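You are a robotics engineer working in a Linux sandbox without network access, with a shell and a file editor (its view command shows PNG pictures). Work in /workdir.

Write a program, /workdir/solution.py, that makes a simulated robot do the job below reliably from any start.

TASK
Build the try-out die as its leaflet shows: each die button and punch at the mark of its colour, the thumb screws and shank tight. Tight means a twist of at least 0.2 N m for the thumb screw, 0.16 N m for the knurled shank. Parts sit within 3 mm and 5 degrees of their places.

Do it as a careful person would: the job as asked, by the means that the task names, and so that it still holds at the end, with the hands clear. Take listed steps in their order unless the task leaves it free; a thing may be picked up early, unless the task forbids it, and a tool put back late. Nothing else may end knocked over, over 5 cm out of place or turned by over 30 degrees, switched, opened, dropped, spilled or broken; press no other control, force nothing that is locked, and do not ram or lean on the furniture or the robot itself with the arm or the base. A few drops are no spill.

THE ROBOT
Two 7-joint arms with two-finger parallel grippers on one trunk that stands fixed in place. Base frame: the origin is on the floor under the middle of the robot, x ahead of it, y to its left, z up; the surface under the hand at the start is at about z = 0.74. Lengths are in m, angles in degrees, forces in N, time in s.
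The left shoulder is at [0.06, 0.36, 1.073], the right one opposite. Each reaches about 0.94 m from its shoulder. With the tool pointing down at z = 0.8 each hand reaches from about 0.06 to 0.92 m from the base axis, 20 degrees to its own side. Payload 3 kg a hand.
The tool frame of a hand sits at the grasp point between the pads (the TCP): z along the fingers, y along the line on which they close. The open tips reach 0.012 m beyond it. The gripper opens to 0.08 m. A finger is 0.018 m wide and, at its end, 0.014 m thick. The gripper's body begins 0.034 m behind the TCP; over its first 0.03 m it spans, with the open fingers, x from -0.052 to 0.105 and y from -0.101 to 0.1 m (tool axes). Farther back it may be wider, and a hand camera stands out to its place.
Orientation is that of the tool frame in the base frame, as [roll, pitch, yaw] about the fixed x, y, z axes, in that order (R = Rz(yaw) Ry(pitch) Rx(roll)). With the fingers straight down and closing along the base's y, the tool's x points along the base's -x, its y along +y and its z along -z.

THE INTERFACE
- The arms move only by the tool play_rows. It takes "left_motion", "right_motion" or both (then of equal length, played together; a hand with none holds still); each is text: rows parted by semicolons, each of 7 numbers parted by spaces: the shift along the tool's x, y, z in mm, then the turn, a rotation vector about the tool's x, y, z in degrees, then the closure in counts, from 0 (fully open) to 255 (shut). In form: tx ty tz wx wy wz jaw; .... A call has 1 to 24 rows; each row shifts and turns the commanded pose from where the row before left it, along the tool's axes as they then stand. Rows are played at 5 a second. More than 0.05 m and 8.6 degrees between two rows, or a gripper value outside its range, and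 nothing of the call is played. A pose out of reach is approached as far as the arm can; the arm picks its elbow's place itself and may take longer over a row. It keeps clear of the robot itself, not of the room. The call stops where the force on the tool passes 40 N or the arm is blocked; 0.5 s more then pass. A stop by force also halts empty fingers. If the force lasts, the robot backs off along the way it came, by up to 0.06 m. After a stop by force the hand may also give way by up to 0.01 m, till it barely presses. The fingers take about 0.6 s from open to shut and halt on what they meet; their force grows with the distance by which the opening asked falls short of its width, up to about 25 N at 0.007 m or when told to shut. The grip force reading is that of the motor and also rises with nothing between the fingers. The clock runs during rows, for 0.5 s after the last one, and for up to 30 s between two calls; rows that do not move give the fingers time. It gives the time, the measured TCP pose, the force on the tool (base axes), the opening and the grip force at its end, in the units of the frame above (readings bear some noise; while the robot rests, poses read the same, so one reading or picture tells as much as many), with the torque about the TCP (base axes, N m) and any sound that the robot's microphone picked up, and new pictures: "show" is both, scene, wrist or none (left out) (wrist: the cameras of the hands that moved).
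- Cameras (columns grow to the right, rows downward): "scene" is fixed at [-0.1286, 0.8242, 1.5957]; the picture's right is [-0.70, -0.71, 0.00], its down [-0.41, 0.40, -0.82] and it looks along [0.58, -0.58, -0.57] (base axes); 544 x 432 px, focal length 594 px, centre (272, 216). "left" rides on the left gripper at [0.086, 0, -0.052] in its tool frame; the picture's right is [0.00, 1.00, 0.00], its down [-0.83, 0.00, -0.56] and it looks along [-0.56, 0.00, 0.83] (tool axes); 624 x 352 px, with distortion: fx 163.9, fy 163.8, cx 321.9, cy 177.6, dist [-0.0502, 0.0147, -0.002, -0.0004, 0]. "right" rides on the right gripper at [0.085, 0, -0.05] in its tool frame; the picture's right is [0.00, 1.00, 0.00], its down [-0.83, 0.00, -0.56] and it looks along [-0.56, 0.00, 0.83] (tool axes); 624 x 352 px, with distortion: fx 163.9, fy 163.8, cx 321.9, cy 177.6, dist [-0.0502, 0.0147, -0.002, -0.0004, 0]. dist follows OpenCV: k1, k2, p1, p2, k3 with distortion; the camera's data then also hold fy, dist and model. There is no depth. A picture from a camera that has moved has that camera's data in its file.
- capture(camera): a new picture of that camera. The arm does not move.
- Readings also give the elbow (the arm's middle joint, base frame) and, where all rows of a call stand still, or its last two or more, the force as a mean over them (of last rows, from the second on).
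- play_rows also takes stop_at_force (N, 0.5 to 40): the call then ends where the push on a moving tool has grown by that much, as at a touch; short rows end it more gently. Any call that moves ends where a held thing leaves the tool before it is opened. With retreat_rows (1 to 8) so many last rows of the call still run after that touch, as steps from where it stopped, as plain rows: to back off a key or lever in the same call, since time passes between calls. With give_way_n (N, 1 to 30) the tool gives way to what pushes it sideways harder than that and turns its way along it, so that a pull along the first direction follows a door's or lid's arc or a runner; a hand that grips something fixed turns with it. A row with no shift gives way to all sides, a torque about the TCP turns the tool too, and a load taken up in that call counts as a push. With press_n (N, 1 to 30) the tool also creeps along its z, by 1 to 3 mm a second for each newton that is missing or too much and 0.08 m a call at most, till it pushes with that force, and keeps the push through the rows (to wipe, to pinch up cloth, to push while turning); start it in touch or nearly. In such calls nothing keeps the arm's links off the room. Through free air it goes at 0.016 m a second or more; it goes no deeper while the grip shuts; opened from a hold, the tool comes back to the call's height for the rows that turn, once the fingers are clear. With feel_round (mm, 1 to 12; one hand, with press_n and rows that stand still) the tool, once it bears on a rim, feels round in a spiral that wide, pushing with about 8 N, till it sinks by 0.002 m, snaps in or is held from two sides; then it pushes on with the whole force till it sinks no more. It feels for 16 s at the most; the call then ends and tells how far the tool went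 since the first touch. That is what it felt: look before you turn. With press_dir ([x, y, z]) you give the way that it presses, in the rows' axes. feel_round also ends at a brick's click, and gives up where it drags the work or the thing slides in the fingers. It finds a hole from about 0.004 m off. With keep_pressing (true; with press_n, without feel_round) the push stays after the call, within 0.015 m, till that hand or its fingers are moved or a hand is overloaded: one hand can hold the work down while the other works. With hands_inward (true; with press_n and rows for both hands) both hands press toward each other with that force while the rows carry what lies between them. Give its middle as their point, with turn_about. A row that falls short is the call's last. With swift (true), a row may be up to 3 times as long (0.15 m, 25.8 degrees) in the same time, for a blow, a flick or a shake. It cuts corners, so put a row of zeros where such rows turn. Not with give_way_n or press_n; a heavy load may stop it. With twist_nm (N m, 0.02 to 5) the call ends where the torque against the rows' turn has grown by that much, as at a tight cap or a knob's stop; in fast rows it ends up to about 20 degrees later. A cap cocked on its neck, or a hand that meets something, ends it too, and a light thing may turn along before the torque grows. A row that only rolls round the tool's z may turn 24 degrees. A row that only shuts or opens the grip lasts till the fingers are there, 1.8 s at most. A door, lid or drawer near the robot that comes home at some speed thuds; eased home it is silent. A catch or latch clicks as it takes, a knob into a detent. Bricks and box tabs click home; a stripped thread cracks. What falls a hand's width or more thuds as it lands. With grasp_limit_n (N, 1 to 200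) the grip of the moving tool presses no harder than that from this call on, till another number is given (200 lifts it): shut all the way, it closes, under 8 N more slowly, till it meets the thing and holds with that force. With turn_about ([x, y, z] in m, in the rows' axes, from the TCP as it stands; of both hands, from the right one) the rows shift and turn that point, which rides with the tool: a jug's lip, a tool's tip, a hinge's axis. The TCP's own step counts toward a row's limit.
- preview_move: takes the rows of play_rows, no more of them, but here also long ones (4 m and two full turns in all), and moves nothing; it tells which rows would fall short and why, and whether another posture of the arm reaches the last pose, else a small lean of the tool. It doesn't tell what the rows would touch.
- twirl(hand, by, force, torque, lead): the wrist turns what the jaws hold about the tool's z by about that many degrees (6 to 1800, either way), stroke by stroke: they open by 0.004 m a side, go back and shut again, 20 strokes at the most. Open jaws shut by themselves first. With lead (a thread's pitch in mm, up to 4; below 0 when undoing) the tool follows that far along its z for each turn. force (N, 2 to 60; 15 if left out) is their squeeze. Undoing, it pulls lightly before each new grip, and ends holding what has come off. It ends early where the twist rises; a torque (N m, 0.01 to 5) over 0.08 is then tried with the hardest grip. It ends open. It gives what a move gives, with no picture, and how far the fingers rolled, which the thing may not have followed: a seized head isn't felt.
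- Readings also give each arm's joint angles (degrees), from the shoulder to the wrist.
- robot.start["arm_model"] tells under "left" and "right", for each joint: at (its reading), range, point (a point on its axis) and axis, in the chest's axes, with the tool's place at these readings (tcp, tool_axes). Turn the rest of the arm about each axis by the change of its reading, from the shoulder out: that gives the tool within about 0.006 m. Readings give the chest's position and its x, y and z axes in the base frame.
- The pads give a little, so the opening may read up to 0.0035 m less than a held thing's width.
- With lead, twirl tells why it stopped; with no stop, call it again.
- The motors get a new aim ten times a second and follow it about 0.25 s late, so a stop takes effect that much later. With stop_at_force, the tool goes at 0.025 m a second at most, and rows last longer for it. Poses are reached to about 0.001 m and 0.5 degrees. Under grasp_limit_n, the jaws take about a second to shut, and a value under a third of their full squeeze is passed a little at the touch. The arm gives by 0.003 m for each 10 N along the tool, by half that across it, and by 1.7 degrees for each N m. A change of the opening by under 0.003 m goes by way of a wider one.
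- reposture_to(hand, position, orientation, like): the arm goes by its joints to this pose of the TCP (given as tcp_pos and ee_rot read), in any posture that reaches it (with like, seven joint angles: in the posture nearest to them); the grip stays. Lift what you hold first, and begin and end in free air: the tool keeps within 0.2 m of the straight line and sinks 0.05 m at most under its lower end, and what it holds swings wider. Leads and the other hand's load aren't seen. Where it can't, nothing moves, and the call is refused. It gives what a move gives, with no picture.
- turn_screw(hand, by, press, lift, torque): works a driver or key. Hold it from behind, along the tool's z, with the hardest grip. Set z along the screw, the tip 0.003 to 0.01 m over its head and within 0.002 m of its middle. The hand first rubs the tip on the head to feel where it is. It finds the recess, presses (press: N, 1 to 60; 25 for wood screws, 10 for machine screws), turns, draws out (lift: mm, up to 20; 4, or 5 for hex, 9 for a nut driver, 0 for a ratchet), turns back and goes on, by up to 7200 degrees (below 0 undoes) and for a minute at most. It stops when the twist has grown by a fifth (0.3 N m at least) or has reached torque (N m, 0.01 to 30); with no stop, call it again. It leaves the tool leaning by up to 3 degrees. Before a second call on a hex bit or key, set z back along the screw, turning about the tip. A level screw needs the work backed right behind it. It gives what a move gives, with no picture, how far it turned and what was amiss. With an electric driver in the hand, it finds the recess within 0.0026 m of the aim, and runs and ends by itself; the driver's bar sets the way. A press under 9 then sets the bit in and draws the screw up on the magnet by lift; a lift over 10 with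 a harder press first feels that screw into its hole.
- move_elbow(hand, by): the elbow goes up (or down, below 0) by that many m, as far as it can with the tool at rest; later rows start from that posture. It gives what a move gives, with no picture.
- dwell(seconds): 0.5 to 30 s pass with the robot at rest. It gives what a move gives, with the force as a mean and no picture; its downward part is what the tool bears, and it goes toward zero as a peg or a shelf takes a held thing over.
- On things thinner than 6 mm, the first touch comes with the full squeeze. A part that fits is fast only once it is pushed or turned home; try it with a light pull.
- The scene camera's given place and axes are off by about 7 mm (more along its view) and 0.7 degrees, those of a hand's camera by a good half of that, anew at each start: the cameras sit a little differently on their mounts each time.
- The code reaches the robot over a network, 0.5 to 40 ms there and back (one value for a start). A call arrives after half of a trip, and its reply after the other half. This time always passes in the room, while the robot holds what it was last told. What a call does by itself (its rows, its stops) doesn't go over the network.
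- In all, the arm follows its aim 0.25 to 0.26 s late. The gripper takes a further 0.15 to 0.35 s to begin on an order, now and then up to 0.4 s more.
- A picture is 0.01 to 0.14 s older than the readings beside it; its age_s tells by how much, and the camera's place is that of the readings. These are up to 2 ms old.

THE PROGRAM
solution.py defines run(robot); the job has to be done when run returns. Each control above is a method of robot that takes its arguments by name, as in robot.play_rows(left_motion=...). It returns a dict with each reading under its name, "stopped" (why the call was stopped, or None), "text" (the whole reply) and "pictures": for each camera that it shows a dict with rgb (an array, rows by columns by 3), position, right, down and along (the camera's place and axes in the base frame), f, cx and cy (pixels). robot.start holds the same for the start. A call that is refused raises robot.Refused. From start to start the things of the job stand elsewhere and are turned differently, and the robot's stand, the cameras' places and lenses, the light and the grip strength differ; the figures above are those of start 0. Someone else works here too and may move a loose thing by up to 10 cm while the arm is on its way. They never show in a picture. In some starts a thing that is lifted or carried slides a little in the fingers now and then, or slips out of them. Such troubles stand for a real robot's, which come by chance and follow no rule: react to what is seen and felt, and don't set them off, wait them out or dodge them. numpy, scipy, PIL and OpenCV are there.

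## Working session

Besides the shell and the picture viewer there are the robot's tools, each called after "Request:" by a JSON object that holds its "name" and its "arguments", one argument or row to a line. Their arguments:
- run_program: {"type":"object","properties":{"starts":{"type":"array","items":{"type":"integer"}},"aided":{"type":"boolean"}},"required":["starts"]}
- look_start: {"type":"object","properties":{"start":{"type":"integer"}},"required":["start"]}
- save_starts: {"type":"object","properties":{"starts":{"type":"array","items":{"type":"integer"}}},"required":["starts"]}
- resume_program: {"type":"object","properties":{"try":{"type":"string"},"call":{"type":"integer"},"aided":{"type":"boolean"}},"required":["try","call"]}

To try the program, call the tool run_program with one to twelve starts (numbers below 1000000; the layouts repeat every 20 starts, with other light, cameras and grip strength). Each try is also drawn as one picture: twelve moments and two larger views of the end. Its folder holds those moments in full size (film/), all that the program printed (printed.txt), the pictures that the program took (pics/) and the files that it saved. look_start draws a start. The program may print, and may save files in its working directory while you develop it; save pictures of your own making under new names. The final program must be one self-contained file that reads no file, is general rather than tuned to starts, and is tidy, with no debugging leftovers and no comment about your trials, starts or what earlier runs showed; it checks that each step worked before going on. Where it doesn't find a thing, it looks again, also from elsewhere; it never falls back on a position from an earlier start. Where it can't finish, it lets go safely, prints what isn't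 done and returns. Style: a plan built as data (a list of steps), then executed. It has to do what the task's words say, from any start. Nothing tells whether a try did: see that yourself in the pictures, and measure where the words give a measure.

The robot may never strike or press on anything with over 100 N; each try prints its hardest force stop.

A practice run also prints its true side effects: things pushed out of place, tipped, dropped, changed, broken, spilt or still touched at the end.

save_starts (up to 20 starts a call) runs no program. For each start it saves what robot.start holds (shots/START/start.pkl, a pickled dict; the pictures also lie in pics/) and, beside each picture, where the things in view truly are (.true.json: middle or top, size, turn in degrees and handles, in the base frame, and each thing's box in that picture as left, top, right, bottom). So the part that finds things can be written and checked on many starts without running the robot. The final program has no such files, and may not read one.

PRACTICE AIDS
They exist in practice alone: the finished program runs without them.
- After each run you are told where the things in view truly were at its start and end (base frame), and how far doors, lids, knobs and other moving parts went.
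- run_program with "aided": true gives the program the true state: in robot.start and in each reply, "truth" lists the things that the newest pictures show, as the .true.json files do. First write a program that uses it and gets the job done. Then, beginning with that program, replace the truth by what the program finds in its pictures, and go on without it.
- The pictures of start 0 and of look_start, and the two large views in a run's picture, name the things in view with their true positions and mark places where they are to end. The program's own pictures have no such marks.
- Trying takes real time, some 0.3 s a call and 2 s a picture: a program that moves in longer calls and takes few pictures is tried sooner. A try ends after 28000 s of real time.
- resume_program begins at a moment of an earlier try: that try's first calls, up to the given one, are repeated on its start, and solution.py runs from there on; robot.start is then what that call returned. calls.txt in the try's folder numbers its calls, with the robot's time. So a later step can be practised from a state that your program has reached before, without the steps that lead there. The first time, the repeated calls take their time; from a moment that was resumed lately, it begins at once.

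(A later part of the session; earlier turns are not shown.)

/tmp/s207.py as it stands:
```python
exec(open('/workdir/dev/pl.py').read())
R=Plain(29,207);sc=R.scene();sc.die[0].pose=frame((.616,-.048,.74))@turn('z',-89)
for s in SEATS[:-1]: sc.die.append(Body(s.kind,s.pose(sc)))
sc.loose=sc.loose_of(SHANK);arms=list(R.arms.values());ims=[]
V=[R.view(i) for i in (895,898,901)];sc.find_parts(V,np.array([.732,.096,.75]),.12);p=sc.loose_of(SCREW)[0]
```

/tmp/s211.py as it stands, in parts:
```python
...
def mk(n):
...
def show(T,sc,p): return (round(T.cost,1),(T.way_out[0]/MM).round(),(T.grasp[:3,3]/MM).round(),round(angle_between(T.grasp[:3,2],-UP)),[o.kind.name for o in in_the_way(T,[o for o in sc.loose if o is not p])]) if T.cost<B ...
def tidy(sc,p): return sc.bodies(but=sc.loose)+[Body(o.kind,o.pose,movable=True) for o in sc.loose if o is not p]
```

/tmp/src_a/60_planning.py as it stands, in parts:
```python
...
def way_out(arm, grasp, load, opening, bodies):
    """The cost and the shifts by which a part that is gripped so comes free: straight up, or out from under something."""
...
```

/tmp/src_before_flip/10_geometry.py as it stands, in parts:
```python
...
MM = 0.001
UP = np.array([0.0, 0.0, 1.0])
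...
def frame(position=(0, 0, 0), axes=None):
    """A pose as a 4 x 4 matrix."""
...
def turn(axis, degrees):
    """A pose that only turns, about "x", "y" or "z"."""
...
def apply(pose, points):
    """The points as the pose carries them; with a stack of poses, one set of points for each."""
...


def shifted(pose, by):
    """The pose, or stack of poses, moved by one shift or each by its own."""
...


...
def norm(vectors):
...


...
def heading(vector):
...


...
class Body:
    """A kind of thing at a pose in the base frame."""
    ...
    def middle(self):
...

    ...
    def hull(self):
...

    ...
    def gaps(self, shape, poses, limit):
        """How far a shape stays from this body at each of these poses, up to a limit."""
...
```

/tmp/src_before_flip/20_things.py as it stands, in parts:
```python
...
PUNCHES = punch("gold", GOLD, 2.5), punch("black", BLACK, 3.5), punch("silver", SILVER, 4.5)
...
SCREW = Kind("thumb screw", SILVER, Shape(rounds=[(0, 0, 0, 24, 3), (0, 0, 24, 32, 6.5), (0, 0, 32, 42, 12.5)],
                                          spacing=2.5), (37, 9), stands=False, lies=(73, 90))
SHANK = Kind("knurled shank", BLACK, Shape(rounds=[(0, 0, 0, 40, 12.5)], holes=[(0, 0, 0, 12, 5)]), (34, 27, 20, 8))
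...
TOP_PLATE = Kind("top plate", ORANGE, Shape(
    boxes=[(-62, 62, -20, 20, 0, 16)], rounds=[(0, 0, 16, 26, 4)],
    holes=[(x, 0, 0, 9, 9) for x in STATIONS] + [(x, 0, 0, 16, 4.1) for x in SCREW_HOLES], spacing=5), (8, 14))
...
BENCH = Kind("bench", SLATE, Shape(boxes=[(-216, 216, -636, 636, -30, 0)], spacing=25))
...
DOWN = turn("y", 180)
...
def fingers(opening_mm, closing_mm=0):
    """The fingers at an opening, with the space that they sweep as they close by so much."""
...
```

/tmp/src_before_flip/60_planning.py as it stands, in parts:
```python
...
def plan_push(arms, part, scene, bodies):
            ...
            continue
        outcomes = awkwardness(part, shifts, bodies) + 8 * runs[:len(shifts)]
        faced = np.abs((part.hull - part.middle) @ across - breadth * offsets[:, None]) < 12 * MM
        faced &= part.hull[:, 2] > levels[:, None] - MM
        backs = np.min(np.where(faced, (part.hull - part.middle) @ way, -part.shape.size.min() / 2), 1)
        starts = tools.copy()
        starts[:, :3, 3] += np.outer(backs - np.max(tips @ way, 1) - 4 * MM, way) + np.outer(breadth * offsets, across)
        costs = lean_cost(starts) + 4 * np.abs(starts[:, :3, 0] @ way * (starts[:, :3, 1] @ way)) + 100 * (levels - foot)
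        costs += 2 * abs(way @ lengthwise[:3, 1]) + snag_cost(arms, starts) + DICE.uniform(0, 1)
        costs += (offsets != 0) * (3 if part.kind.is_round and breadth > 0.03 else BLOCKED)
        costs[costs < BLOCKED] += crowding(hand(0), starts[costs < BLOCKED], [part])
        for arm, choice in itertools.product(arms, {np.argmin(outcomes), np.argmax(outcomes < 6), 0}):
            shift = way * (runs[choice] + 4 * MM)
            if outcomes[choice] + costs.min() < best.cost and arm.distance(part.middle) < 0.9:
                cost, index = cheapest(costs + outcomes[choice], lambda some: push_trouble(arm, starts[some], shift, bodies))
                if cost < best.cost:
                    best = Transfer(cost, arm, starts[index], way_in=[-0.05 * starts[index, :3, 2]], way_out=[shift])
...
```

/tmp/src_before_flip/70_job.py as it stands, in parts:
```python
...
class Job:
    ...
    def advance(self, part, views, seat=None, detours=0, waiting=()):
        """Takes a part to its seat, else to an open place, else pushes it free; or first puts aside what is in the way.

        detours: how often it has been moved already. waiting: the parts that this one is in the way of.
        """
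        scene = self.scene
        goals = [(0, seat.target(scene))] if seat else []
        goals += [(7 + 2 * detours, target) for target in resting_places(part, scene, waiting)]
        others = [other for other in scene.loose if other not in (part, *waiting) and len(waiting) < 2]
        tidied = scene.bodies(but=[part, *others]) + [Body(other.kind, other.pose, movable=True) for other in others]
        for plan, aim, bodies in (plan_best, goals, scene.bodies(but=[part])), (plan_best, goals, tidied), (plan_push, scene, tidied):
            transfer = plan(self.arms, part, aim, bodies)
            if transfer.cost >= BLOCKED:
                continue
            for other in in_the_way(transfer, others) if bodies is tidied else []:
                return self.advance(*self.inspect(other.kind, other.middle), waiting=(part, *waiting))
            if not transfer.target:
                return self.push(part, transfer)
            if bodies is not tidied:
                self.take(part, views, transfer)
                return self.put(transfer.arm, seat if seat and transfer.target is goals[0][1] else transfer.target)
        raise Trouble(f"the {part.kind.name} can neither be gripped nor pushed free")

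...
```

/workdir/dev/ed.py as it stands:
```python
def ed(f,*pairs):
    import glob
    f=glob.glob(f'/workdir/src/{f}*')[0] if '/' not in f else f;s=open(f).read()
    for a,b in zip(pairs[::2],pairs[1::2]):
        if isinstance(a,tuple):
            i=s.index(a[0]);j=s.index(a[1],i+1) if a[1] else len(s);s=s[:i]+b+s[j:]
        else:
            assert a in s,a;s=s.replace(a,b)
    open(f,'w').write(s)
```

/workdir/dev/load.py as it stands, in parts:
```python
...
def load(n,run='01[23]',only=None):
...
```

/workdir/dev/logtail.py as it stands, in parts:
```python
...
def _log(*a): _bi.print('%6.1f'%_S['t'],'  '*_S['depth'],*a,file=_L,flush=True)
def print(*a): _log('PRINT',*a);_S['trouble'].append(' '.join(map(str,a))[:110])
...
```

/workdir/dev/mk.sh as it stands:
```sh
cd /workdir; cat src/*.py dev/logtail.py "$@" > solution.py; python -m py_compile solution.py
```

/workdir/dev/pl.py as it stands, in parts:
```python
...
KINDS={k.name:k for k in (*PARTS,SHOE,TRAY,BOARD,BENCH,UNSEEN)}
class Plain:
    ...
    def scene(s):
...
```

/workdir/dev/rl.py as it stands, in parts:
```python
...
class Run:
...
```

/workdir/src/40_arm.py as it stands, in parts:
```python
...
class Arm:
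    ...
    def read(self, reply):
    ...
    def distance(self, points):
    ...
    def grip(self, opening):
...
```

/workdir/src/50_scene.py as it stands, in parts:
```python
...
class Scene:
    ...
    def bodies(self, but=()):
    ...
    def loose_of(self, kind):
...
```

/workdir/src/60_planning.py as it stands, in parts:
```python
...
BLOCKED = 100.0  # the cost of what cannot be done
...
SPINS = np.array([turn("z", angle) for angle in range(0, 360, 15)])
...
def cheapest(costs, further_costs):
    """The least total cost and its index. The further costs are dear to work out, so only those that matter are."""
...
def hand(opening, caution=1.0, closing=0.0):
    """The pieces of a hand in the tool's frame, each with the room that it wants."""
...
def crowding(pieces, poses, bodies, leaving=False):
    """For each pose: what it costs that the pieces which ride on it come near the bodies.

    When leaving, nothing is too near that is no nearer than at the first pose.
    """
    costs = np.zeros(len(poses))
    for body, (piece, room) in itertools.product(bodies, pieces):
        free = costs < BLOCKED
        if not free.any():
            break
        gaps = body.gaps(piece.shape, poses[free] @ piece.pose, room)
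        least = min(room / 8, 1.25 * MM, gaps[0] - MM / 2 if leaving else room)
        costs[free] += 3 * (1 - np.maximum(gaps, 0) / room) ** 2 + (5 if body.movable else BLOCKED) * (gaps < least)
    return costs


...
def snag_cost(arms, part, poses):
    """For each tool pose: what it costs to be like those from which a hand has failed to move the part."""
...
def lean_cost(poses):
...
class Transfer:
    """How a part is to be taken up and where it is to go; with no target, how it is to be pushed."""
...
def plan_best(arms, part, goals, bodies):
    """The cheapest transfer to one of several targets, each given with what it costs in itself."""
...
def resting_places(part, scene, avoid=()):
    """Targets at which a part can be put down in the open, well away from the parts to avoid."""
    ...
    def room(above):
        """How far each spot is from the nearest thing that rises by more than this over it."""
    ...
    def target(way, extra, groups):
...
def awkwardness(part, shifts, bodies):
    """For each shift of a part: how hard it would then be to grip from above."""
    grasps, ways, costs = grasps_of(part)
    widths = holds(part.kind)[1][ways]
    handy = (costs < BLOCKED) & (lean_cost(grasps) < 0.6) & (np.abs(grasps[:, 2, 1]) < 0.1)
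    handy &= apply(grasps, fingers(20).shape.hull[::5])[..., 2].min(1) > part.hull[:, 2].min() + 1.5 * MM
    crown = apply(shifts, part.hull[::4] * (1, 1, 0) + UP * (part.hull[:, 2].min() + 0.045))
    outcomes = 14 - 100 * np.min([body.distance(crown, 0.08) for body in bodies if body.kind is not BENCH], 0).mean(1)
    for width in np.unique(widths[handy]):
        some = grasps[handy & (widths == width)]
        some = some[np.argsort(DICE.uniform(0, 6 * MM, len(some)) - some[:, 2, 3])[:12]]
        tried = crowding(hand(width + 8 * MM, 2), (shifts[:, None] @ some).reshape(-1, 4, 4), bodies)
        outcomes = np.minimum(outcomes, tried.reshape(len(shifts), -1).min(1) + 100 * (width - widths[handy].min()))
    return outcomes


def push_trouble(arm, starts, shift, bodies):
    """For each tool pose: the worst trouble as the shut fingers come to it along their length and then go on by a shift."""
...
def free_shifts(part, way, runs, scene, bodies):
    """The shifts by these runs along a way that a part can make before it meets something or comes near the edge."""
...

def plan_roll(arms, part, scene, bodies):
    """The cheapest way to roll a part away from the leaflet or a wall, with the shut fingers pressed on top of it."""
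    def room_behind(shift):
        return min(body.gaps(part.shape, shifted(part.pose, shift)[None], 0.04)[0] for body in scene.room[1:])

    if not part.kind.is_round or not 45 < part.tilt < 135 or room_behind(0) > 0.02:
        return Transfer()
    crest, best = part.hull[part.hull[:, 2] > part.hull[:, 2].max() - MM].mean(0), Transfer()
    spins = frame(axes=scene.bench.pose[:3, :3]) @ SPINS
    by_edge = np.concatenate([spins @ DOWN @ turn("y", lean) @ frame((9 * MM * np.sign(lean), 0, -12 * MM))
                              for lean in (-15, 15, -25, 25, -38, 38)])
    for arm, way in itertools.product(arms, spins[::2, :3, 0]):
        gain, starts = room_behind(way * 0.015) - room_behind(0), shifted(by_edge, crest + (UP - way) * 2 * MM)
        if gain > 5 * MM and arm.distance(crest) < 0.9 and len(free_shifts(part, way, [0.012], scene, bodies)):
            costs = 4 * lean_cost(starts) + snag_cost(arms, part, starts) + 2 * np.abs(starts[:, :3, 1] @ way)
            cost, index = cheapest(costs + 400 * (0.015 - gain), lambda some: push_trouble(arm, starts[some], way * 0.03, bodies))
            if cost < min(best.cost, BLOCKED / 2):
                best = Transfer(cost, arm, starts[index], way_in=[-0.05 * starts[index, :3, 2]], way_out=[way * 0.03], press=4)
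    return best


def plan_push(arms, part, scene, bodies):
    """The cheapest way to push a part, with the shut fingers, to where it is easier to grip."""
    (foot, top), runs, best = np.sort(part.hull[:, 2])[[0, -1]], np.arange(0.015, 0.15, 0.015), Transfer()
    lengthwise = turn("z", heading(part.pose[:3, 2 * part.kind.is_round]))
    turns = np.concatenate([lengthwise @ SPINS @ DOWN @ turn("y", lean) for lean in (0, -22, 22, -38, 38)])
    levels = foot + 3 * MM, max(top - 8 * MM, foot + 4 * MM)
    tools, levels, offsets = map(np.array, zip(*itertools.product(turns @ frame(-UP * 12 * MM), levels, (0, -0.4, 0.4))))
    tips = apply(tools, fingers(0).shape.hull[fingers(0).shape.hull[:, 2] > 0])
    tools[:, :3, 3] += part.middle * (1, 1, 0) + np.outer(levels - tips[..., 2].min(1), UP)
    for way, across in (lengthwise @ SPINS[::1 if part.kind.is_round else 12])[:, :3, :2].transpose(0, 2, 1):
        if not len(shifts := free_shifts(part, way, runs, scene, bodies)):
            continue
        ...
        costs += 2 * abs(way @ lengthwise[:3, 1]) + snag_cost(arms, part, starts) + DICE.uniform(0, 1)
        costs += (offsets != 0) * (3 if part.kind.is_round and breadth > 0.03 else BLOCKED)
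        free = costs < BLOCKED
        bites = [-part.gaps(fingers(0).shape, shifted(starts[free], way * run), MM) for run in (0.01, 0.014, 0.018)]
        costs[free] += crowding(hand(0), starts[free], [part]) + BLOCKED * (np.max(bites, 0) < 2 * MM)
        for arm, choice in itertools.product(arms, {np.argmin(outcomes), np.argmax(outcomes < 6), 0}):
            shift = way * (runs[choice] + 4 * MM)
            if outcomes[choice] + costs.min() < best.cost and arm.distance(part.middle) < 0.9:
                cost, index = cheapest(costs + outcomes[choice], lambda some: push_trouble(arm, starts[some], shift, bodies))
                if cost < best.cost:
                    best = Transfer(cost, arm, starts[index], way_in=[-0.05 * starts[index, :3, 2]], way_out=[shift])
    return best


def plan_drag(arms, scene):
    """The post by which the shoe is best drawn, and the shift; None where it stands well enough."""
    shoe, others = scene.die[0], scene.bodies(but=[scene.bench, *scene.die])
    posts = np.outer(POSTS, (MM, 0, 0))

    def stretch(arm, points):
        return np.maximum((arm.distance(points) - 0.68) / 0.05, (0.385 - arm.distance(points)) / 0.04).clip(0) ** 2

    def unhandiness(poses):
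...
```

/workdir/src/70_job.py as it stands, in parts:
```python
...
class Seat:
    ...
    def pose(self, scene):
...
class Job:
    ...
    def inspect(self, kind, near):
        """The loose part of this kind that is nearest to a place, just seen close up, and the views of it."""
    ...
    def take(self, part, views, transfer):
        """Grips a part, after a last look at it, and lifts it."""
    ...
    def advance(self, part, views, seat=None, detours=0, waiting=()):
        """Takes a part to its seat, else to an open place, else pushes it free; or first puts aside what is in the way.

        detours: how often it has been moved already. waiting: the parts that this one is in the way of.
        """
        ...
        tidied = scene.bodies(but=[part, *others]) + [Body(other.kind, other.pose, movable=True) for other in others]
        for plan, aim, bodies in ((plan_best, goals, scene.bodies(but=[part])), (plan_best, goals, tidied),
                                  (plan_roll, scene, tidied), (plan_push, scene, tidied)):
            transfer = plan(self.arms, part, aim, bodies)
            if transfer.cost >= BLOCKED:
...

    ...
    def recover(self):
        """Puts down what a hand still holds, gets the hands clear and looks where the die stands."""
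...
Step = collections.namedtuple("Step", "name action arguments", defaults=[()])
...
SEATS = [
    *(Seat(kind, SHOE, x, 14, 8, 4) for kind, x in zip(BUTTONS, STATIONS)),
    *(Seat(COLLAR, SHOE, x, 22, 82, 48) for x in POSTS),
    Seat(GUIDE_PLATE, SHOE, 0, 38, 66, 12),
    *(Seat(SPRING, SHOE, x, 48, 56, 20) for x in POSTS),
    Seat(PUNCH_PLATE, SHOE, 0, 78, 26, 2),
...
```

```bash
cd /workdir && python - <<'E'
f='/workdir/src/60_planning.py';s=open(f).read()
a='''    crown = apply(shifts, part.hull[::4] * (1, 1, 0) + UP * (part.hull[:, 2].min() + 0.045))
    outcomes = 14 - 100 * np.min([body.distance(crown, 0.08) for body in bodies if body.kind is not BENCH], 0).mean(1)
'''
b='''    crown = apply(np.array([frame(), *shifts]), part.hull[::4] * (1, 1, 0) + UP * (part.hull[:, 2].min() + 0.045))
    headroom = np.min([body.distance(crown, 0.08) for body in bodies if body.kind is not BENCH and not body.movable], 0).mean(1)
    outcomes = 14 - 100 * headroom[1:] + 1000 * np.maximum(min(headroom[0], 0.04) - headroom[1:], 0)
'''
assert a in s;s=s.replace(a,b)
i,j=s.index('def plan_roll'),s.index('def plan_push')
s=s[:i]+'''def plan_roll(arms, part, scene, bodies):
    """The cheapest way to roll or drag a lying part into the open, with the shut fingers pressed on top of it."""
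    def room_behind(shift):
        return min(body.gaps(part.shape, shifted(part.pose, shift)[None], 0.04)[0] for body in scene.room[1:])

    if not part.kind.is_round or not 45 < part.tilt < 135:
        return Transfer()
    crest, best = part.hull[part.hull[:, 2] > part.hull[:, 2].max() - MM].mean(0), Transfer()
    spins, runs = frame(axes=scene.bench.pose[:3, :3]) @ SPINS, np.array([0.012, 0.024, 0.036])
    by_edge = np.concatenate([spins @ DOWN @ turn("y", lean) @ frame((9 * MM * np.sign(lean), 0, -12 * MM))
                              for lean in (-15, 15, -25, 25, -38, 38)])
    for way in (turn("z", heading(part.pose[:3, 2])) @ SPINS[::2])[:, :3, 0]:
        if not len(shifts := free_shifts(part, way, runs, scene, bodies)):
            continue
        outcome, shift = awkwardness(part, shifts[-1:], bodies)[0] - len(shifts), way * max(runs[len(shifts) - 1], 0.024)
        if room_behind(0) < 0.02 and (gain := room_behind(way * 0.015) - room_behind(0)) > 5 * MM:
            outcome = min(outcome, 400 * (0.015 - gain))
        starts = shifted(by_edge, crest + (UP - way) * 2 * MM)
        costs = outcome + 3 + 4 * lean_cost(starts) + snag_cost(arms, part, starts) + 2 * np.abs(starts[:, :3, 1] @ way)
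        for arm in arms:
            if costs.min() < best.cost and arm.distance(crest) < 0.9:
                cost, index = cheapest(costs, lambda some: push_trouble(arm, starts[some], shift, bodies))
                if cost < best.cost:
                    best = Transfer(cost, arm, starts[index], way_in=[-0.05 * starts[index, :3, 2]], way_out=[shift], press=4)
    return best


'''+s[j:]
a='''    """The cheapest way to push a part, with the shut fingers, to where it is easier to grip."""
    (foot, top), runs, best = np.sort(part.hull[:, 2])[[0, -1]], np.arange(0.015, 0.15, 0.015), Transfer()
'''
b='''    """The cheapest way to push or roll a part, with the shut fingers, to where it is easier to grip."""
    best = plan_roll(arms, part, scene, bodies)
    (foot, top), runs = np.sort(part.hull[:, 2])[[0, -1]], np.arange(0.015, 0.15, 0.015)
'''
assert a in s;s=s.replace(a,b);open(f,'w').write(s)
f='/workdir/src/70_job.py';s=open(f).read()
a='''        for plan, aim, bodies in ((plan_best, goals, scene.bodies(but=[part])), (plan_best, goals, tidied),
                                  (plan_roll, scene, tidied), (plan_push, scene, tidied)):
'''
b='''        for plan, aim, bodies in (plan_best, goals, scene.bodies(but=[part])), (plan_best, goals, tidied), (plan_push, scene, tidied):
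'''
assert a in s;open(f,'w').write(s.replace(a,b))
E
cat > dev/lying.py <<'E'

def _get(job):
    kind=PUNCHES[0];n=[];take=job.take;job.take=lambda p,*a:(take(p,*a),n.append(p.kind));place=job.scene.loose_of(kind)[0].middle
    for i in range(6):
        try:
            part,views=job.inspect(kind,place);_log('SEEN',(part.middle/MM).round(),round(heading(part.pose[:,2])));place=part.middle
            job.advance(part,views,None,i)
        except Trouble as e: print(e);job.recover()
        if kind in n or _S['t']>380: break
    _log('RESULT',kind in n,i)
PLAN=[PLAN[0],Step('get',_get)]
E
sh dev/mk.sh dev/lying.py
cat > /tmp/t.py <<'E'
exec(open('/tmp/s211.py').read())
R,sc,arms=mk(211);sc.loose=[Body(KINDS[n],p) for n,p in pickle.load(open(f'/tmp/st211_{sys.argv[1]}.pkl','rb'))];p=sc.loose_of(PUNCHES[0])[0]
for i in range(3):
    t=time.time();goals=[(0,SEATS[9].target(sc))]+[(7,g) for g in resting_places(p,sc)];c=[plan_best(arms,p,goals,b).cost for b in(sc.bodies(but=[p]),tidy(sc,p))];print(sys.argv[1],(p.middle/MM).round(),c,flush=True)
    if min(c)<BLOCKED: break
    T=plan_push(arms,p,sc,tidy(sc,p));print(sys.argv[1],T.press,show(T,sc,p),time.time()-t,flush=True);p.pose=shifted(p.pose,T.way_out[0]*.85)
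E
export OMP_NUM_THREADS=1 OPENBLAS_NUM_THREADS=1; timeout 60 python /tmp/t.py 716 & timeout 60 python /tmp/t.py 733; wait
```

```text
716 [701. 172. 758.] [100.0, 100.0]
733 [713. 176. 758.] [np.float64(14.809342777045556), np.float64(14.809342777045556)]
716 4 (np.float64(12.4), array([-36.,  -4.,   0.]), array([687., 157., 783.]), 15, []) 20.876065969467163
716 [670. 168. 758.] [np.float64(10.483332956444888), np.float64(10.483332956444888)]
```

Request:
{"name": "run_program", "arguments": {
  "starts": [211,216,218,11],
  "aided": true
}}

```text
start 211: the program ran to its end; ended at 219 s after 102 calls; force stops 0; side effects: none; picture: runs/035_start211/film.png
truly, at the start (base frame, m): die shoe middle [0.621, -0.164, 0.792], turned -44.0 degrees; gold die button middle [0.599, 0.125, 0.762], turned 8.0 degrees; gold punch middle [0.7, 0.171, 0.758], turned -54.0 degrees; black die button middle [0.577, 0.287, 0.75], turned -67.0 degrees; black punch middle [0.711, 0.067, 0.781], turned 178.0 degrees; silver die button middle [0.58, 0.164, 0.762], turned -36.0 degrees; silver punch middle [0.8, 0.224, 0.769], turned 124.0 degrees; brass collar middle [0.711, 0.268, 0.754], turned 56.0 degrees; die spring middle [0.533, 0.124, 0.755], turned 15.0 degrees; brass collar middle [0.637, 0.324, 0.748], turned -134.0 degrees; die spring middle [0.778, 0.283, 0.755], turned 124.0 degrees; guide plate middle [0.727, -0.538, 0.767], turned -90.0 degrees; punch plate middle [0.654, -0.375, 0.753], turned 101.0 degrees; top plate middle [0.808, -0.553, 0.753], turned -78.0 degrees; thumb screw middle [0.631, 0.048, 0.775], turned -90.0 degrees; thumb screw middle [0.684, -0.019, 0.761], turned 160.0 degrees
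truly, at the end (base frame, m): die shoe middle [0.621, -0.164, 0.792], turned -44.0 degrees; gold die button middle [0.599, 0.125, 0.762], turned 8.0 degrees; gold punch middle [0.581, 0.213, 0.758], turned 92.0 degrees; black die button middle [0.577, 0.287, 0.75], turned -67.0 degrees; black punch middle [0.711, 0.067, 0.781], turned 178.0 degrees; silver die button middle [0.58, 0.164, 0.762], turned -36.0 degrees; silver punch middle [0.8, 0.224, 0.769], turned 124.0 degrees; brass collar middle [0.711, 0.268, 0.754], turned 56.0 degrees; die spring middle [0.533, 0.124, 0.755], turned 15.0 degrees; brass collar middle [0.637, 0.324, 0.748], turned -134.0 degrees; die spring middle [0.778, 0.283, 0.755], turned 124.0 degrees; guide plate middle [0.727, -0.538, 0.767], turned -90.0 degrees; punch plate middle [0.654, -0.375, 0.753], turned 101.0 degrees; top plate middle [0.808, -0.553, 0.753], turned -78.0 degrees; thumb screw middle [0.631, 0.048, 0.775], turned -90.0 degrees; thumb screw middle [0.684, -0.019, 0.761], turned 160.0 degrees
cpu 80 1 ['The die is built.']

start 216: the program ran to its end; ended at 175 s after 89 calls; force stops 0; side effects: none; picture: runs/035_start216/film.png
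truly, at the start (base frame, m): die shoe middle [0.618, -0.106, 0.792], turned -158.0 degrees; gold die button middle [0.569, 0.217, 0.762], turned 51.0 degrees; gold punch middle [0.697, 0.252, 0.758], turned -112.0 degrees; black die button middle [0.562, 0.422, 0.75], turned 125.0 degrees; black punch middle [0.73, 0.228, 0.783], turned -90.0 degrees; silver die button middle [0.526, 0.275, 0.75], turned 35.0 degrees; silver punch middle [0.701, 0.334, 0.781], turned -37.0 degrees; brass collar middle [0.806, 0.295, 0.748], turned -120.0 degrees; die spring middle [0.701, 0.085, 0.755], turned -46.0 degrees; brass collar middle [0.532, 0.236, 0.748], turned -7.0 degrees; die spring middle [0.668, 0.416, 0.755], turned 177.0 degrees; guide plate middle [0.704, -0.443, 0.767], turned -90.0 degrees; punch plate middle [0.56, -0.444, 0.768], turned -90.0 degrees; top plate middle [0.655, -0.285, 0.753], turned -150.0 degrees; thumb screw middle [0.627, 0.119, 0.773], turned -23.0 degrees; thumb screw middle [0.679, 0.148, 0.775], turned -90.0 degrees
truly, at the end (base frame, m): die shoe middle [0.618, -0.106, 0.792], turned -158.0 degrees; gold die button middle [0.569, 0.217, 0.762], turned 51.0 degrees; gold punch middle [0.599, 0.004, 0.746], turned -91.0 degrees; black die button middle [0.562, 0.422, 0.75], turned 125.0 degrees; black punch middle [0.73, 0.228, 0.783], turned -90.0 degrees; silver die button middle [0.526, 0.275, 0.75], turned 35.0 degrees; silver punch middle [0.701, 0.334, 0.781], turned -37.0 degrees; brass collar middle [0.806, 0.295, 0.748], turned -120.0 degrees; die spring middle [0.701, 0.085, 0.755], turned -46.0 degrees; brass collar middle [0.532, 0.236, 0.748], turned -7.0 degrees; die spring middle [0.668, 0.416, 0.755], turned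 177.0 degrees; guide plate middle [0.704, -0.443, 0.767], turned -90.0 degrees; punch plate middle [0.56, -0.444, 0.768], turned -90.0 degrees; top plate middle [0.655, -0.285, 0.753], turned -150.0 degrees; thumb screw middle [0.627, 0.119, 0.773], turned -23.0 degrees; thumb screw middle [0.679, 0.148, 0.775], turned -90.0 degrees
cpu 52 1 ['The die is built.']

start 218: the program ran to its end; ended at 399 s after 182 calls; force stops 0; side effects: none; picture: runs/035_start218/film.png
truly, at the start (base frame, m): die shoe middle [0.635, 0.001, 0.792], turned 63.0 degrees; gold die button middle [0.53, 0.303, 0.75], turned 162.0 degrees; gold punch middle [0.708, 0.348, 0.758], turned -179.0 degrees; black die button middle [0.583, 0.433, 0.762], turned -90.0 degrees; black punch middle [0.785, 0.294, 0.769], turned -65.0 degrees; silver die button middle [0.615, 0.39, 0.762], turned 157.0 degrees; silver punch middle [0.712, 0.497, 0.746], turned -176.0 degrees; brass collar middle [0.561, 0.508, 0.748], turned -146.0 degrees; die spring middle [0.812, 0.409, 0.755], turned -47.0 degrees; brass collar middle [0.524, -0.087, 0.748], turned -75.0 degrees; die spring middle [0.61, 0.524, 0.755], turned 177.0 degrees; guide plate middle [0.723, -0.34, 0.767], turned -90.0 degrees; punch plate middle [0.579, -0.34, 0.768], turned -90.0 degrees; top plate middle [0.822, -0.329, 0.753], turned -146.0 degrees; thumb screw middle [0.631, 0.248, 0.775], turned -90.0 degrees; thumb screw middle [0.647, 0.167, 0.761], turned 59.0 degrees
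truly, at the end (base frame, m): die shoe middle [0.635, 0.001, 0.792], turned 63.0 degrees; gold die button middle [0.53, 0.303, 0.75], turned 162.0 degrees; gold punch middle [0.716, 0.327, 0.758], turned 160.0 degrees; black die button middle [0.583, 0.433, 0.762], turned -90.0 degrees; black punch middle [0.785, 0.294, 0.769], turned -65.0 degrees; silver die button middle [0.615, 0.39, 0.762], turned 157.0 degrees; silver punch middle [0.712, 0.497, 0.746], turned -176.0 degrees; brass collar middle [0.561, 0.508, 0.748], turned -146.0 degrees; die spring middle [0.812, 0.409, 0.755], turned -47.0 degrees; brass collar middle [0.524, -0.087, 0.748], turned -75.0 degrees; die spring middle [0.61, 0.524, 0.755], turned 177.0 degrees; guide plate middle [0.723, -0.34, 0.767], turned -90.0 degrees; punch plate middle [0.579, -0.34, 0.768], turned -90.0 degrees; top plate middle [0.822, -0.329, 0.753], turned -146.0 degrees; thumb screw middle [0.631, 0.248, 0.775], turned -90.0 degrees; thumb screw middle [0.647, 0.167, 0.761], turned 59.0 degrees
cpu 138 1 ['The die is built.']

start 11: the program ran to its end; ended at 215 s after 103 calls; force stops 0; side effects: none; picture: runs/035_start11/film.png
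truly, at the start (base frame, m): die shoe middle [0.621, -0.164, 0.792], turned -44.0 degrees; gold die button middle [0.599, 0.125, 0.762], turned 8.0 degrees; gold punch middle [0.7, 0.171, 0.758], turned -54.0 degrees; black die button middle [0.577, 0.287, 0.75], turned -67.0 degrees; black punch middle [0.711, 0.067, 0.781], turned 178.0 degrees; silver die button middle [0.58, 0.164, 0.762], turned -36.0 degrees; silver punch middle [0.8, 0.224, 0.769], turned 124.0 degrees; brass collar middle [0.711, 0.268, 0.754], turned 56.0 degrees; die spring middle [0.533, 0.124, 0.755], turned 15.0 degrees; brass collar middle [0.637, 0.324, 0.748], turned -134.0 degrees; die spring middle [0.778, 0.283, 0.755], turned 124.0 degrees; guide plate middle [0.727, -0.538, 0.767], turned -90.0 degrees; punch plate middle [0.654, -0.375, 0.753], turned 101.0 degrees; top plate middle [0.808, -0.553, 0.753], turned -78.0 degrees; thumb screw middle [0.631, 0.048, 0.775], turned -90.0 degrees; thumb screw middle [0.684, -0.019, 0.761], turned 160.0 degrees
truly, at the end (base frame, m): die shoe middle [0.621, -0.164, 0.792], turned -44.0 degrees; gold die button middle [0.599, 0.125, 0.762], turned 8.0 degrees; gold punch middle [0.581, 0.233, 0.758], turned 95.0 degrees; black die button middle [0.577, 0.287, 0.75], turned -67.0 degrees; black punch middle [0.711, 0.067, 0.781], turned 178.0 degrees; silver die button middle [0.58, 0.164, 0.762], turned -36.0 degrees; silver punch middle [0.8, 0.224, 0.769], turned 124.0 degrees; brass collar middle [0.711, 0.268, 0.754], turned 56.0 degrees; die spring middle [0.533, 0.124, 0.755], turned 15.0 degrees; brass collar middle [0.637, 0.324, 0.748], turned -134.0 degrees; die spring middle [0.778, 0.283, 0.755], turned 124.0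 degrees; guide plate middle [0.727, -0.538, 0.767], turned -90.0 degrees; punch plate middle [0.654, -0.375, 0.753], turned 101.0 degrees; top plate middle [0.808, -0.553, 0.753], turned -78.0 degrees; thumb screw middle [0.631, 0.048, 0.775], turned -90.0 degrees; thumb screw middle [0.684, -0.019, 0.761], turned 160.0 degrees
cpu 74 1 ['The die is built.']
```

```bash
cd /workdir; for d in $(ls -d runs/* | tail -4); do echo $d; grep -h "SEEN\|plan_push\|plan_roll\|RESULT\|PRINT\|press=\| cost " $d/log.txt | cut -c1-170; done
```

```text
runs/035_start11
 134.1  SEEN [700. 171. 758.] -144
 134.1    plan_roll 12.3 [686.6 156.  783.4] y-180.0 t165.0 [-36.  -4.   0.] (2.7s)
 134.1  plan_push 12.3 [686.6 156.  783.4] y-180.0 t165.0 [-36.  -4.   0.] (11.9s)
 166.6    . play_ l 24 press=4 [652.1 152.6 773.9] F [0.0, 0.0, 0.5] w 0.1
 167.7    . play_ l 3 press=4 [649.3 152.5 768.6] F [-0.4, -0.2, 0.8] w 0.1
 181.8  SEEN [686. 185. 759.] -126
 181.8  plan_transfer gold punch [703.9 208.6 756.2] y176.5 t85.4 err [-0.5  0.9  0.6] trueT 87 left cost 11.5 lean 9 hold [38.4  0.  16.8] y180.0 t100.0 out [ 0.  0. 30.
 215.3  RESULT True 1
 215.3  PRINT The die is built.
runs/035_start211
 133.3  SEEN [700. 171. 759.] -144
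 133.3    plan_roll 12.0 [686.4 156.2 784.1] y-180.0 t165.0 [-36.  -4.   0.] (2.4s)
 133.3  plan_push 12.0 [686.4 156.2 784.1] y-180.0 t165.0 [-36.  -4.   0.] (14.8s)
 168.1    . play_ l 24 press=4 [652.4 153.1 773.4] F [-0.3, -0.4, 0.6] w 0.0
 169.2    . play_ l 3 press=4 [649.7 152.1 768.2] F [-0.3, 0.3, -0.5] w 0.0
 183.0  SEEN [688. 183. 759.] -122
 183.0  plan_transfer gold punch [703.5 208.1 756.3] y-83.1 t85.2 err [0.1 1.1 0.8] trueT 87 left cost 12.3 lean 9 hold [-38.4   0.   16.8] y180.0 t100.0 out [ 0.  0. 30.
 218.9  RESULT True 1
 218.9  PRINT The die is built.
runs/035_start216
 125.8  SEEN [697. 252. 758.] 159
 125.8  plan_transfer gold punch [724.1 241.2 756.7] y84.6 t86.6 err [-0.4 -0.2  0.5] trueT 87 left cost 18.7 lean 8 hold [-55.   0.  10.] y0.0 t90.0 out [-6. 14. 75.] (0
 125.8  plan_transfer gold punch [724.1 241.2 756.7] y84.6 t86.6 err [-0.4 -0.2  0.5] trueT 87 left cost 17.1 lean 8 hold [55.  0. 10.] y180.0 t90.0 out [ -5. -14.  75.] 
 174.8  RESULT True 0
 174.8  PRINT The die is built.
runs/035_start218
 125.0  SEEN [708. 348. 759.] 92
 125.0    plan_roll 16.9 [707.7 371.2 784.5] y-0.0 t142.0 [-19.  31.   0.] (0.8s)
 125.0  plan_push 16.0 [701.9 395.4 774.5] y-178.2 t158.0 [  1. -19.   0.] (7.4s)
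 254.6  SEEN [709. 335. 759.] 93
 254.6    plan_roll 22.2 [707.8 359.1 784.5] y-0.0 t142.0 [-2. 36.  0.] (0.5s)
 254.6  plan_push 12.6 [702.3 382.1 774.4] y-176.7 t158.0 [  2. -34.   0.] (5.1s)
 292.8  SEEN [712. 307. 758.] 95
 292.8    plan_roll 100.0 (0.3s)
 292.8  plan_push 14.3 [723.4 261.2 769.4] y19.9 t158.0 [-6. 18.  0.] (3.9s)
 336.2  SEEN [712. 319. 758.] 85
 336.2    plan_roll 100.0 (0.3s)
 336.2  plan_push 24.3 [721.5 271.5 769.4] y9.8 t158.0 [-12.  15.   0.] (6.0s)
 374.2  SEEN [714. 325. 759.] 70
 374.2    plan_roll 100.0 (0.3s)
 374.2  plan_push 28.5 [685.5 301.5 773.1] y174.8 t180.0 [15. 12.  0.] (4.7s)
 398.9  RESULT False 4
 398.9  PRINT The die is built.
```

```bash
cd /workdir && for d in $(ls -d runs/02[3-8]_start{18,38,58,78,98,138} 2>/dev/null| tail -5); do echo $d; awk '/STEP fit the gold punch/{f=1} /STEP fit the black punch/{f=0} f' $d/log.txt | grep "holds\|plan_push\|PRINT\| cost " | cut -c1-150 | awk '!/holds/ || !p {print} {p=/plan_push/}' | head -16; done
cat > /tmp/t.py <<'E'
exec(open('/workdir/dev/rl.py').read())
R=Run(35,218);i=[i for i,d in enumerate(R.D) if d['t']>float(sys.argv[1])][0];sc=R.scene(i);arms=list(R.arms.values());p=sc.loose_of(PUNCHES[0])[0]
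p.pose=R.scene([i for i,d in enumerate(R.D) if d['t']>126][0]).loose_of(PUNCHES[0])[0].pose
print([(b.kind.name[:9],(b.middle[:2]/MM).round()) for b in sc.loose if norm(b.middle-p.middle)<.13])
sc.loose=[b for b in sc.loose if b.kind in(*PUNCHES,SCREW,SHANK,TOP_PLATE)]
B=sc.bodies(but=sc.loose)+[Body(o.kind,o.pose,movable=True) for o in sc.loose if o is not p];runs=np.arange(.015,.15,.015)
for a in range(90,290,15):
    way=turn('z',a+2)[:3,0];s=free_shifts(p,way,runs,sc,B);print(a,awkwardness(p,s,B).round() if len(s) else '')
E
timeout 60 python /tmp/t.py 126
```

```text
runs/023_start98
 873.8  holds False gold punch [708.7 318.2 756.6] y162.4 t86.0 err [-0.1 -0.4  0.7] trueT 87 off [ 91.  355.8 -50.3] (0.0s)
 873.8  plan_push 12.5 [702.  395.  774.7] y-178.4 t158.0 [  1. -19.   0.] (11.3s)
 920.6  plan_push 15.7 [701.4 382.4 774.5] y3.0 t158.0 [  1. -19.   0.] (10.0s)
 959.9  plan_transfer gold punch [712.2 293.6 756.5] y168.4 t86.0 err [ 0.1 -0.1  0.6] trueT 87 left cost 17.7 lean 23 hold [  6.  -29.5  11.5] y180.0
 996.5  holds False gold punch [550.9 390.5 756.8] y-90.0 t87.0 err [ -0.6   1.5 -14.6] trueT 87 off [-36.5 398.6 -50.6] (0.0s)
1006.7  holds False gold punch [551.  391.2 756.8] y-83.8 t86.7 err [-0.5  0.4  0.5] trueT 87 off [-36.4 399.5 -50.5] (0.0s)
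1006.7  plan_transfer gold punch [551.  391.2 756.8] y-83.8 t86.7 err [-0.5  0.4  0.5] trueT 87 left cost 6.4 lean 3 hold [-55.    0.    8.5] y0.0 t90
1006.7  plan_transfer gold punch [551.  391.2 756.8] y-83.8 t86.7 err [-0.5  0.4  0.5] trueT 87 left cost 7.0 lean 3 hold [55.   0.   8.5] y180.0 t90.
1050.6  holds False gold punch [729.8 428.  754. ] y105.0 t0.0 err [  0.8  -1.  -65.5] trueT 1 off [112.9 436.2 -25.5] (0.0s)
1067.4  holds False gold punch [730.7 428.4 754. ] y21.1 t0.0 err [-0.3  0.4  0.5] trueT 0 off [113.8 436.6 -25.5] (0.0s)
1067.4  plan_transfer gold punch [730.7 428.4 754. ] y21.1 t0.0 err [-0.3  0.4  0.5] trueT 0 left cost 4.6 lean 0 hold [-0.  0. 65.] y180.0 t180.0 out
1115.1  holds True gold punch [616.6  -8.2 779.5] y147.6 t0.0 err [ -2.4   0.8 -67. ] trueT 1 off [0. 0. 0.] (0.0s)
runs/025_start138
runs/026_start18
runs/027_start18
runs/028_start138
 793.0  holds False gold punch [708.6 318.6 756.4] y149.6 t85.5 err [-0.3 -0.   0.7] trueT 87 off [ 92.3 356.9 -50.3] (0.0s)
 793.0  plan_push 6.0 [704.3 314.  774.9] y1.9 t158.0 [ -4. 109.   0.] (4.3s)
 837.0  plan_push 4.7 [705.7 381.2 775. ] y-178.5 t158.0 [ -3. 124.   0.] (2.8s)
 890.6  plan_transfer gold punch [701.5 448.9 754.6] y19.5 t91.5 err [0.1 0.1 1.8] trueT 99 left cost 6.5 lean 41 hold [42.1  0.  43.9] y180.0 t130.0 
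 936.7  holds True gold punch [616.2  -8.9 779.5] y-137.8 t0.0 err [  0.2  -1.9 -67. ] trueT 7 off [0. 0. 0.] (0.0s)
 963.7  holds False gold punch [615.3 -10.3 787.9] y-1.5 t0.0 err [-0.7 -1.3  0.4] trueT 5 off [-0.7 -1.4  8.4] (0.0s)
 963.7  plan_transfer gold punch [615.3 -10.3 787.9] y-1.5 t0.0 err [-0.7 -1.3  0.4] trueT 5 left cost 2.0 lean 0 hold [-0.  0. 58.] y180.0 t180.0 out
1006.9  holds True gold punch [615.5  -9.  779.5] y147.1 t0.0 err [  1.5   1.  -66. ] trueT 4 off [0. 0. 0.] (0.0s)
[('die sprin', array([812., 409.])), ('thumb scr', array([631., 248.])), ('gold punc', array([709., 334.])), ('knurled s', array([655., 308.])), ('black pun', array([785., 294.]))]
90 [13. 13. 13. 13. 13. 13.  4.  1.  1.  1.]
105 [13. 11. 10. 10.  9.  8.  4.  1.  0.  0.]
120 [12.  9.  8.  8.  8.]
135 [ 9.  8.  8. 10.]
150 [10.  8. 10.]
165 [9. 8.]
180 [9. 7.]
195 [9. 7.]
210 [ 9. 11. 10.]
225 [ 9. 11. 11.]
240 [12. 12. 11.]
255 [13. 12. 12.]
270 [13.  9. 12. 12.  7.  8.  7.  6.  6.  7.]
285 
```

```bash
cd /workdir && grep -n "self\.\(hull\|points\|skin\|surface\)\b.* =" src/10_geometry.py; grep -n -A16 "def gaps" src/10_geometry.py; grep -n -A4 "def hull\|def distance" src/10_geometry.py
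```

```text
149:        self.hull = np.vstack([self.edges[:, :3], np.reshape(corners, (-1, 3))])
260:    def gaps(self, shape, poses, limit):
261-        """How far a shape stays from this body at each of these poses, up to a limit."""
262-        to_here = inverse(self.pose) @ poses
263-        to_there, gaps = inverse(to_here), np.full(len(poses), limit)
264-        middles = apply(to_here, [shape.middle])[:, 0]
265-        near = self.shape.distance(middles) < shape.reach + limit
266-        near &= shape.distance(apply(to_there, [self.shape.middle])[:, 0]) < self.shape.reach + limit
267-        if near.any():
268-            close = np.all((self.shape.hull > middles[near].min(0) - shape.reach - limit)
269-                           & (self.shape.hull < middles[near].max(0) + shape.reach + limit), 1)
270-            if close.any():
271-                gaps[near] = shape.distance(apply(to_there[near], self.shape.hull[close]), limit).min(1)
272-            back = self.shape.distance(apply(to_here[near], shape.hull), limit).min(1)
273-            gaps[near] = np.minimum(gaps[near], back)
274-        return gaps
275-
276-    def outline(self, eye):
192:    def distance(self, points, limit=np.inf):
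193-        """The distance of each point from the body, below 0 inside, up to a limit."""
194-        points = np.ascontiguousarray(np.moveaxis(points, -1, 0))
195-        low, high = points.reshape(3, -1).min(1) - limit, points.reshape(3, -1).max(1) + limit
196-
--
241:    def hull(self):
242-        return apply(self.pose, self.shape.hull)
243-
244-    @property
245-    def tilt(self):
--
257:    def distance(self, points, limit=np.inf):
258-        return self.shape.distance(apply(inverse(self.pose), points), limit)
259-
260-    def gaps(self, shape, poses, limit):
261-        """How far a shape stays from this body at each of these poses, up to a limit."""
```

```bash
cd /workdir && cat > /tmp/t.py <<'E'
exec(open('/workdir/dev/rl.py').read())
R=Run(35,218);sc=R.scene([i for i,d in enumerate(R.D) if d['t']>124][0]);arms=list(R.arms.values());p=sc.loose_of(PUNCHES[0])[0];print(p.middle*1000,heading(p.pose[:,2]),p.tilt)
print([(b.kind.name[:9],(b.middle[:2]/MM).round()) for b in sc.loose if norm(b.middle-p.middle)<.18])
sc.loose=[b for b in sc.loose if b.kind in(*PUNCHES,SCREW,SHANK,TOP_PLATE)]
B=sc.bodies(but=sc.loose)+[Body(o.kind,o.pose,movable=True) for o in sc.loose if o is not p]
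src=open('/workdir/keep/src_029/60_planning.py' if sys.argv[1]=='old' else '/workdir/src/60_planning.py').read();src=src[src.index('def plan_push'):src.index('def plan_drag')].replace('snag_cost(arms, starts','snag_cost(arms,part,starts')
src=src.replace('                if cost < best.cost:','                print(sys.argv[1],round(heading(way)),runs[choice].round(3),outcomes[choice].round(1),costs.min().round(1),round(cost,1))\n                if cost < best.cost:')
exec(src);T=plan_push(arms,p,sc,B);print(sys.argv[1],T.cost,T.way_out,T.press)
E
export OMP_NUM_THREADS=1 OPENBLAS_NUM_THREADS=1; timeout 60 python /tmp/t.py old > /tmp/o1 2>&1 & timeout 60 python /tmp/t.py new | tail -n +3; wait; cat /tmp/o1
```

```text
new 91 0.015 13.1 1.4 100.0
new 91 0.09 5.2 1.4 100.0
new 91 0.105 1.8 1.4 100.0
new 106 0.135 1.1 0.9 100.0
new 106 0.015 12.7 0.9 100.0
new 106 0.09 5.6 0.9 100.0
new 121 0.015 12.3 2.6 100.0
new 121 0.075 8.7 2.6 100.0
new 136 0.015 9.5 2.8 100.0
new 136 0.03 8.8 2.8 100.0
new 151 0.015 10.1 2.4 100.0
new 151 0.03 8.9 2.4 100.0
new 166 0.015 8.6 2.9 100.0
new -179 0.015 9.6 3.2 100.0
new -164 0.015 9.6 2.8 100.0
new -164 0.03 8.2 2.8 100.0
new -149 0.015 11.8 3.8 100.0
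new -149 0.03 8.1 3.8 100.0
new -134 0.015 12.1 2.8 100.0
new -134 0.03 8.4 2.8 100.0
new -119 0.015 10.1 2.4 27.6
new -104 0.015 10.0 1.5 23.4
new -89 0.015 13.5 0.9 15.5
new -89 0.09 6.9 0.9 20.1
new -14 0.12 7.0 3.5 100.0
new 1 0.12 5.9 2.7 100.0
new 16 0.12 5.8 3.2 100.0
new 31 0.15 6.0 2.7 100.0
new 46 0.15 1.7 2.8 100.0
new 46 0.105 5.7 2.8 100.0
new 61 0.15 1.2 2.8 100.0
new 61 0.105 4.6 2.8 100.0
new 15.541470154094513 [array([ 0.  , -0.02,  0.  ])] 0.0
[708.03 348.17 758.53] 91.42901400056573 85.56339111651242
[('gold punc', array([708., 348.])), ('die sprin', array([812., 409.])), ('knurled s', array([655., 308.])), ('black pun', array([785., 294.])), ('black die', array([583., 433.])), ('thumb scr', array([631., 248.])), ('silver pu', array([712., 497.])), ('silver di', array([615., 390.]))]
old 91 0.015 13.1 0.4 20.3
old 91 0.09 5.2 0.4 12.4
old 91 0.105 1.8 0.4 9.1
old 106 0.135 1.1 1.0 100.0
old 106 0.09 5.6 1.0 100.0
old -89 0.09 6.9 0.8 20.1
old 1 0.12 5.9 2.6 100.0
old 31 0.135 5.9 2.4 100.0
old 46 0.15 1.7 2.2 100.0
old 46 0.105 5.7 2.2 100.0
old 61 0.15 1.2 3.1 100.0
old 61 0.105 4.6 3.1 100.0
old 9.066185194099594 [array([-0.  ,  0.11,  0.  ])] 0.0
```

```bash
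cd /workdir && PYTHONPATH=dev python - <<'E'
from ed import ed
ed('60','''        free = costs < BLOCKED
        bites = [-part.gaps(fingers(0).shape, shifted(starts[free], way * run), MM) for run in (0.01, 0.014, 0.018)]
        costs[free] += crowding(hand(0), starts[free], [part]) + BLOCKED * (np.max(bites, 0) < 2 * MM)
''','''        free, idle_runs = costs < BLOCKED, np.ones(len(costs))
        costs[free] += crowding(hand(0), starts[free], [part])
        idle_runs[free] = np.min([np.where(part.gaps(fingers(0).shape, shifted(starts[free], way * run), MM) < -2 * MM, run, 1)
                                  for run in np.arange(10, 31, 4) * MM], 0)
''','''                cost, index = cheapest(costs + outcomes[choice], lambda some: push_trouble(arm, starts[some], shift, bodies))
''','''                cost, index = cheapest(costs + outcomes[choice] + BLOCKED * (idle_runs > norm(shift)),
                                       lambda some: push_trouble(arm, starts[some], shift, bodies))
''')
E
cat > /tmp/u.py <<'E'
exec(open('/tmp/s207.py').read())
T=plan_push(arms,p,sc,sc.bodies(but=sc.loose)+[Body(o.kind,o.pose,movable=True) for o in sc.loose if o is not p]);print('207',T.cost,T.way_out,T.press)
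E
export OMP_NUM_THREADS=1 OPENBLAS_NUM_THREADS=1; timeout 60 python /tmp/u.py & timeout 60 python /tmp/t.py new | grep -v "100.0$" | tail -n +3; wait; sh dev/mk.sh dev/lying.py
```

```text
207 6.265572672008723 [array([-0.04, -0.  ,  0.  ])] 4
new 91 0.09 5.2 1.4 21.1
new 91 0.105 1.8 1.4 17.8
new -119 0.015 10.1 2.4 27.6
new -104 0.015 10.0 1.5 23.4
new -89 0.015 13.5 0.9 15.5
new -89 0.09 6.9 0.9 20.1
new 15.541470154094513 [array([ 0.  , -0.02,  0.  ])] 0.0
```

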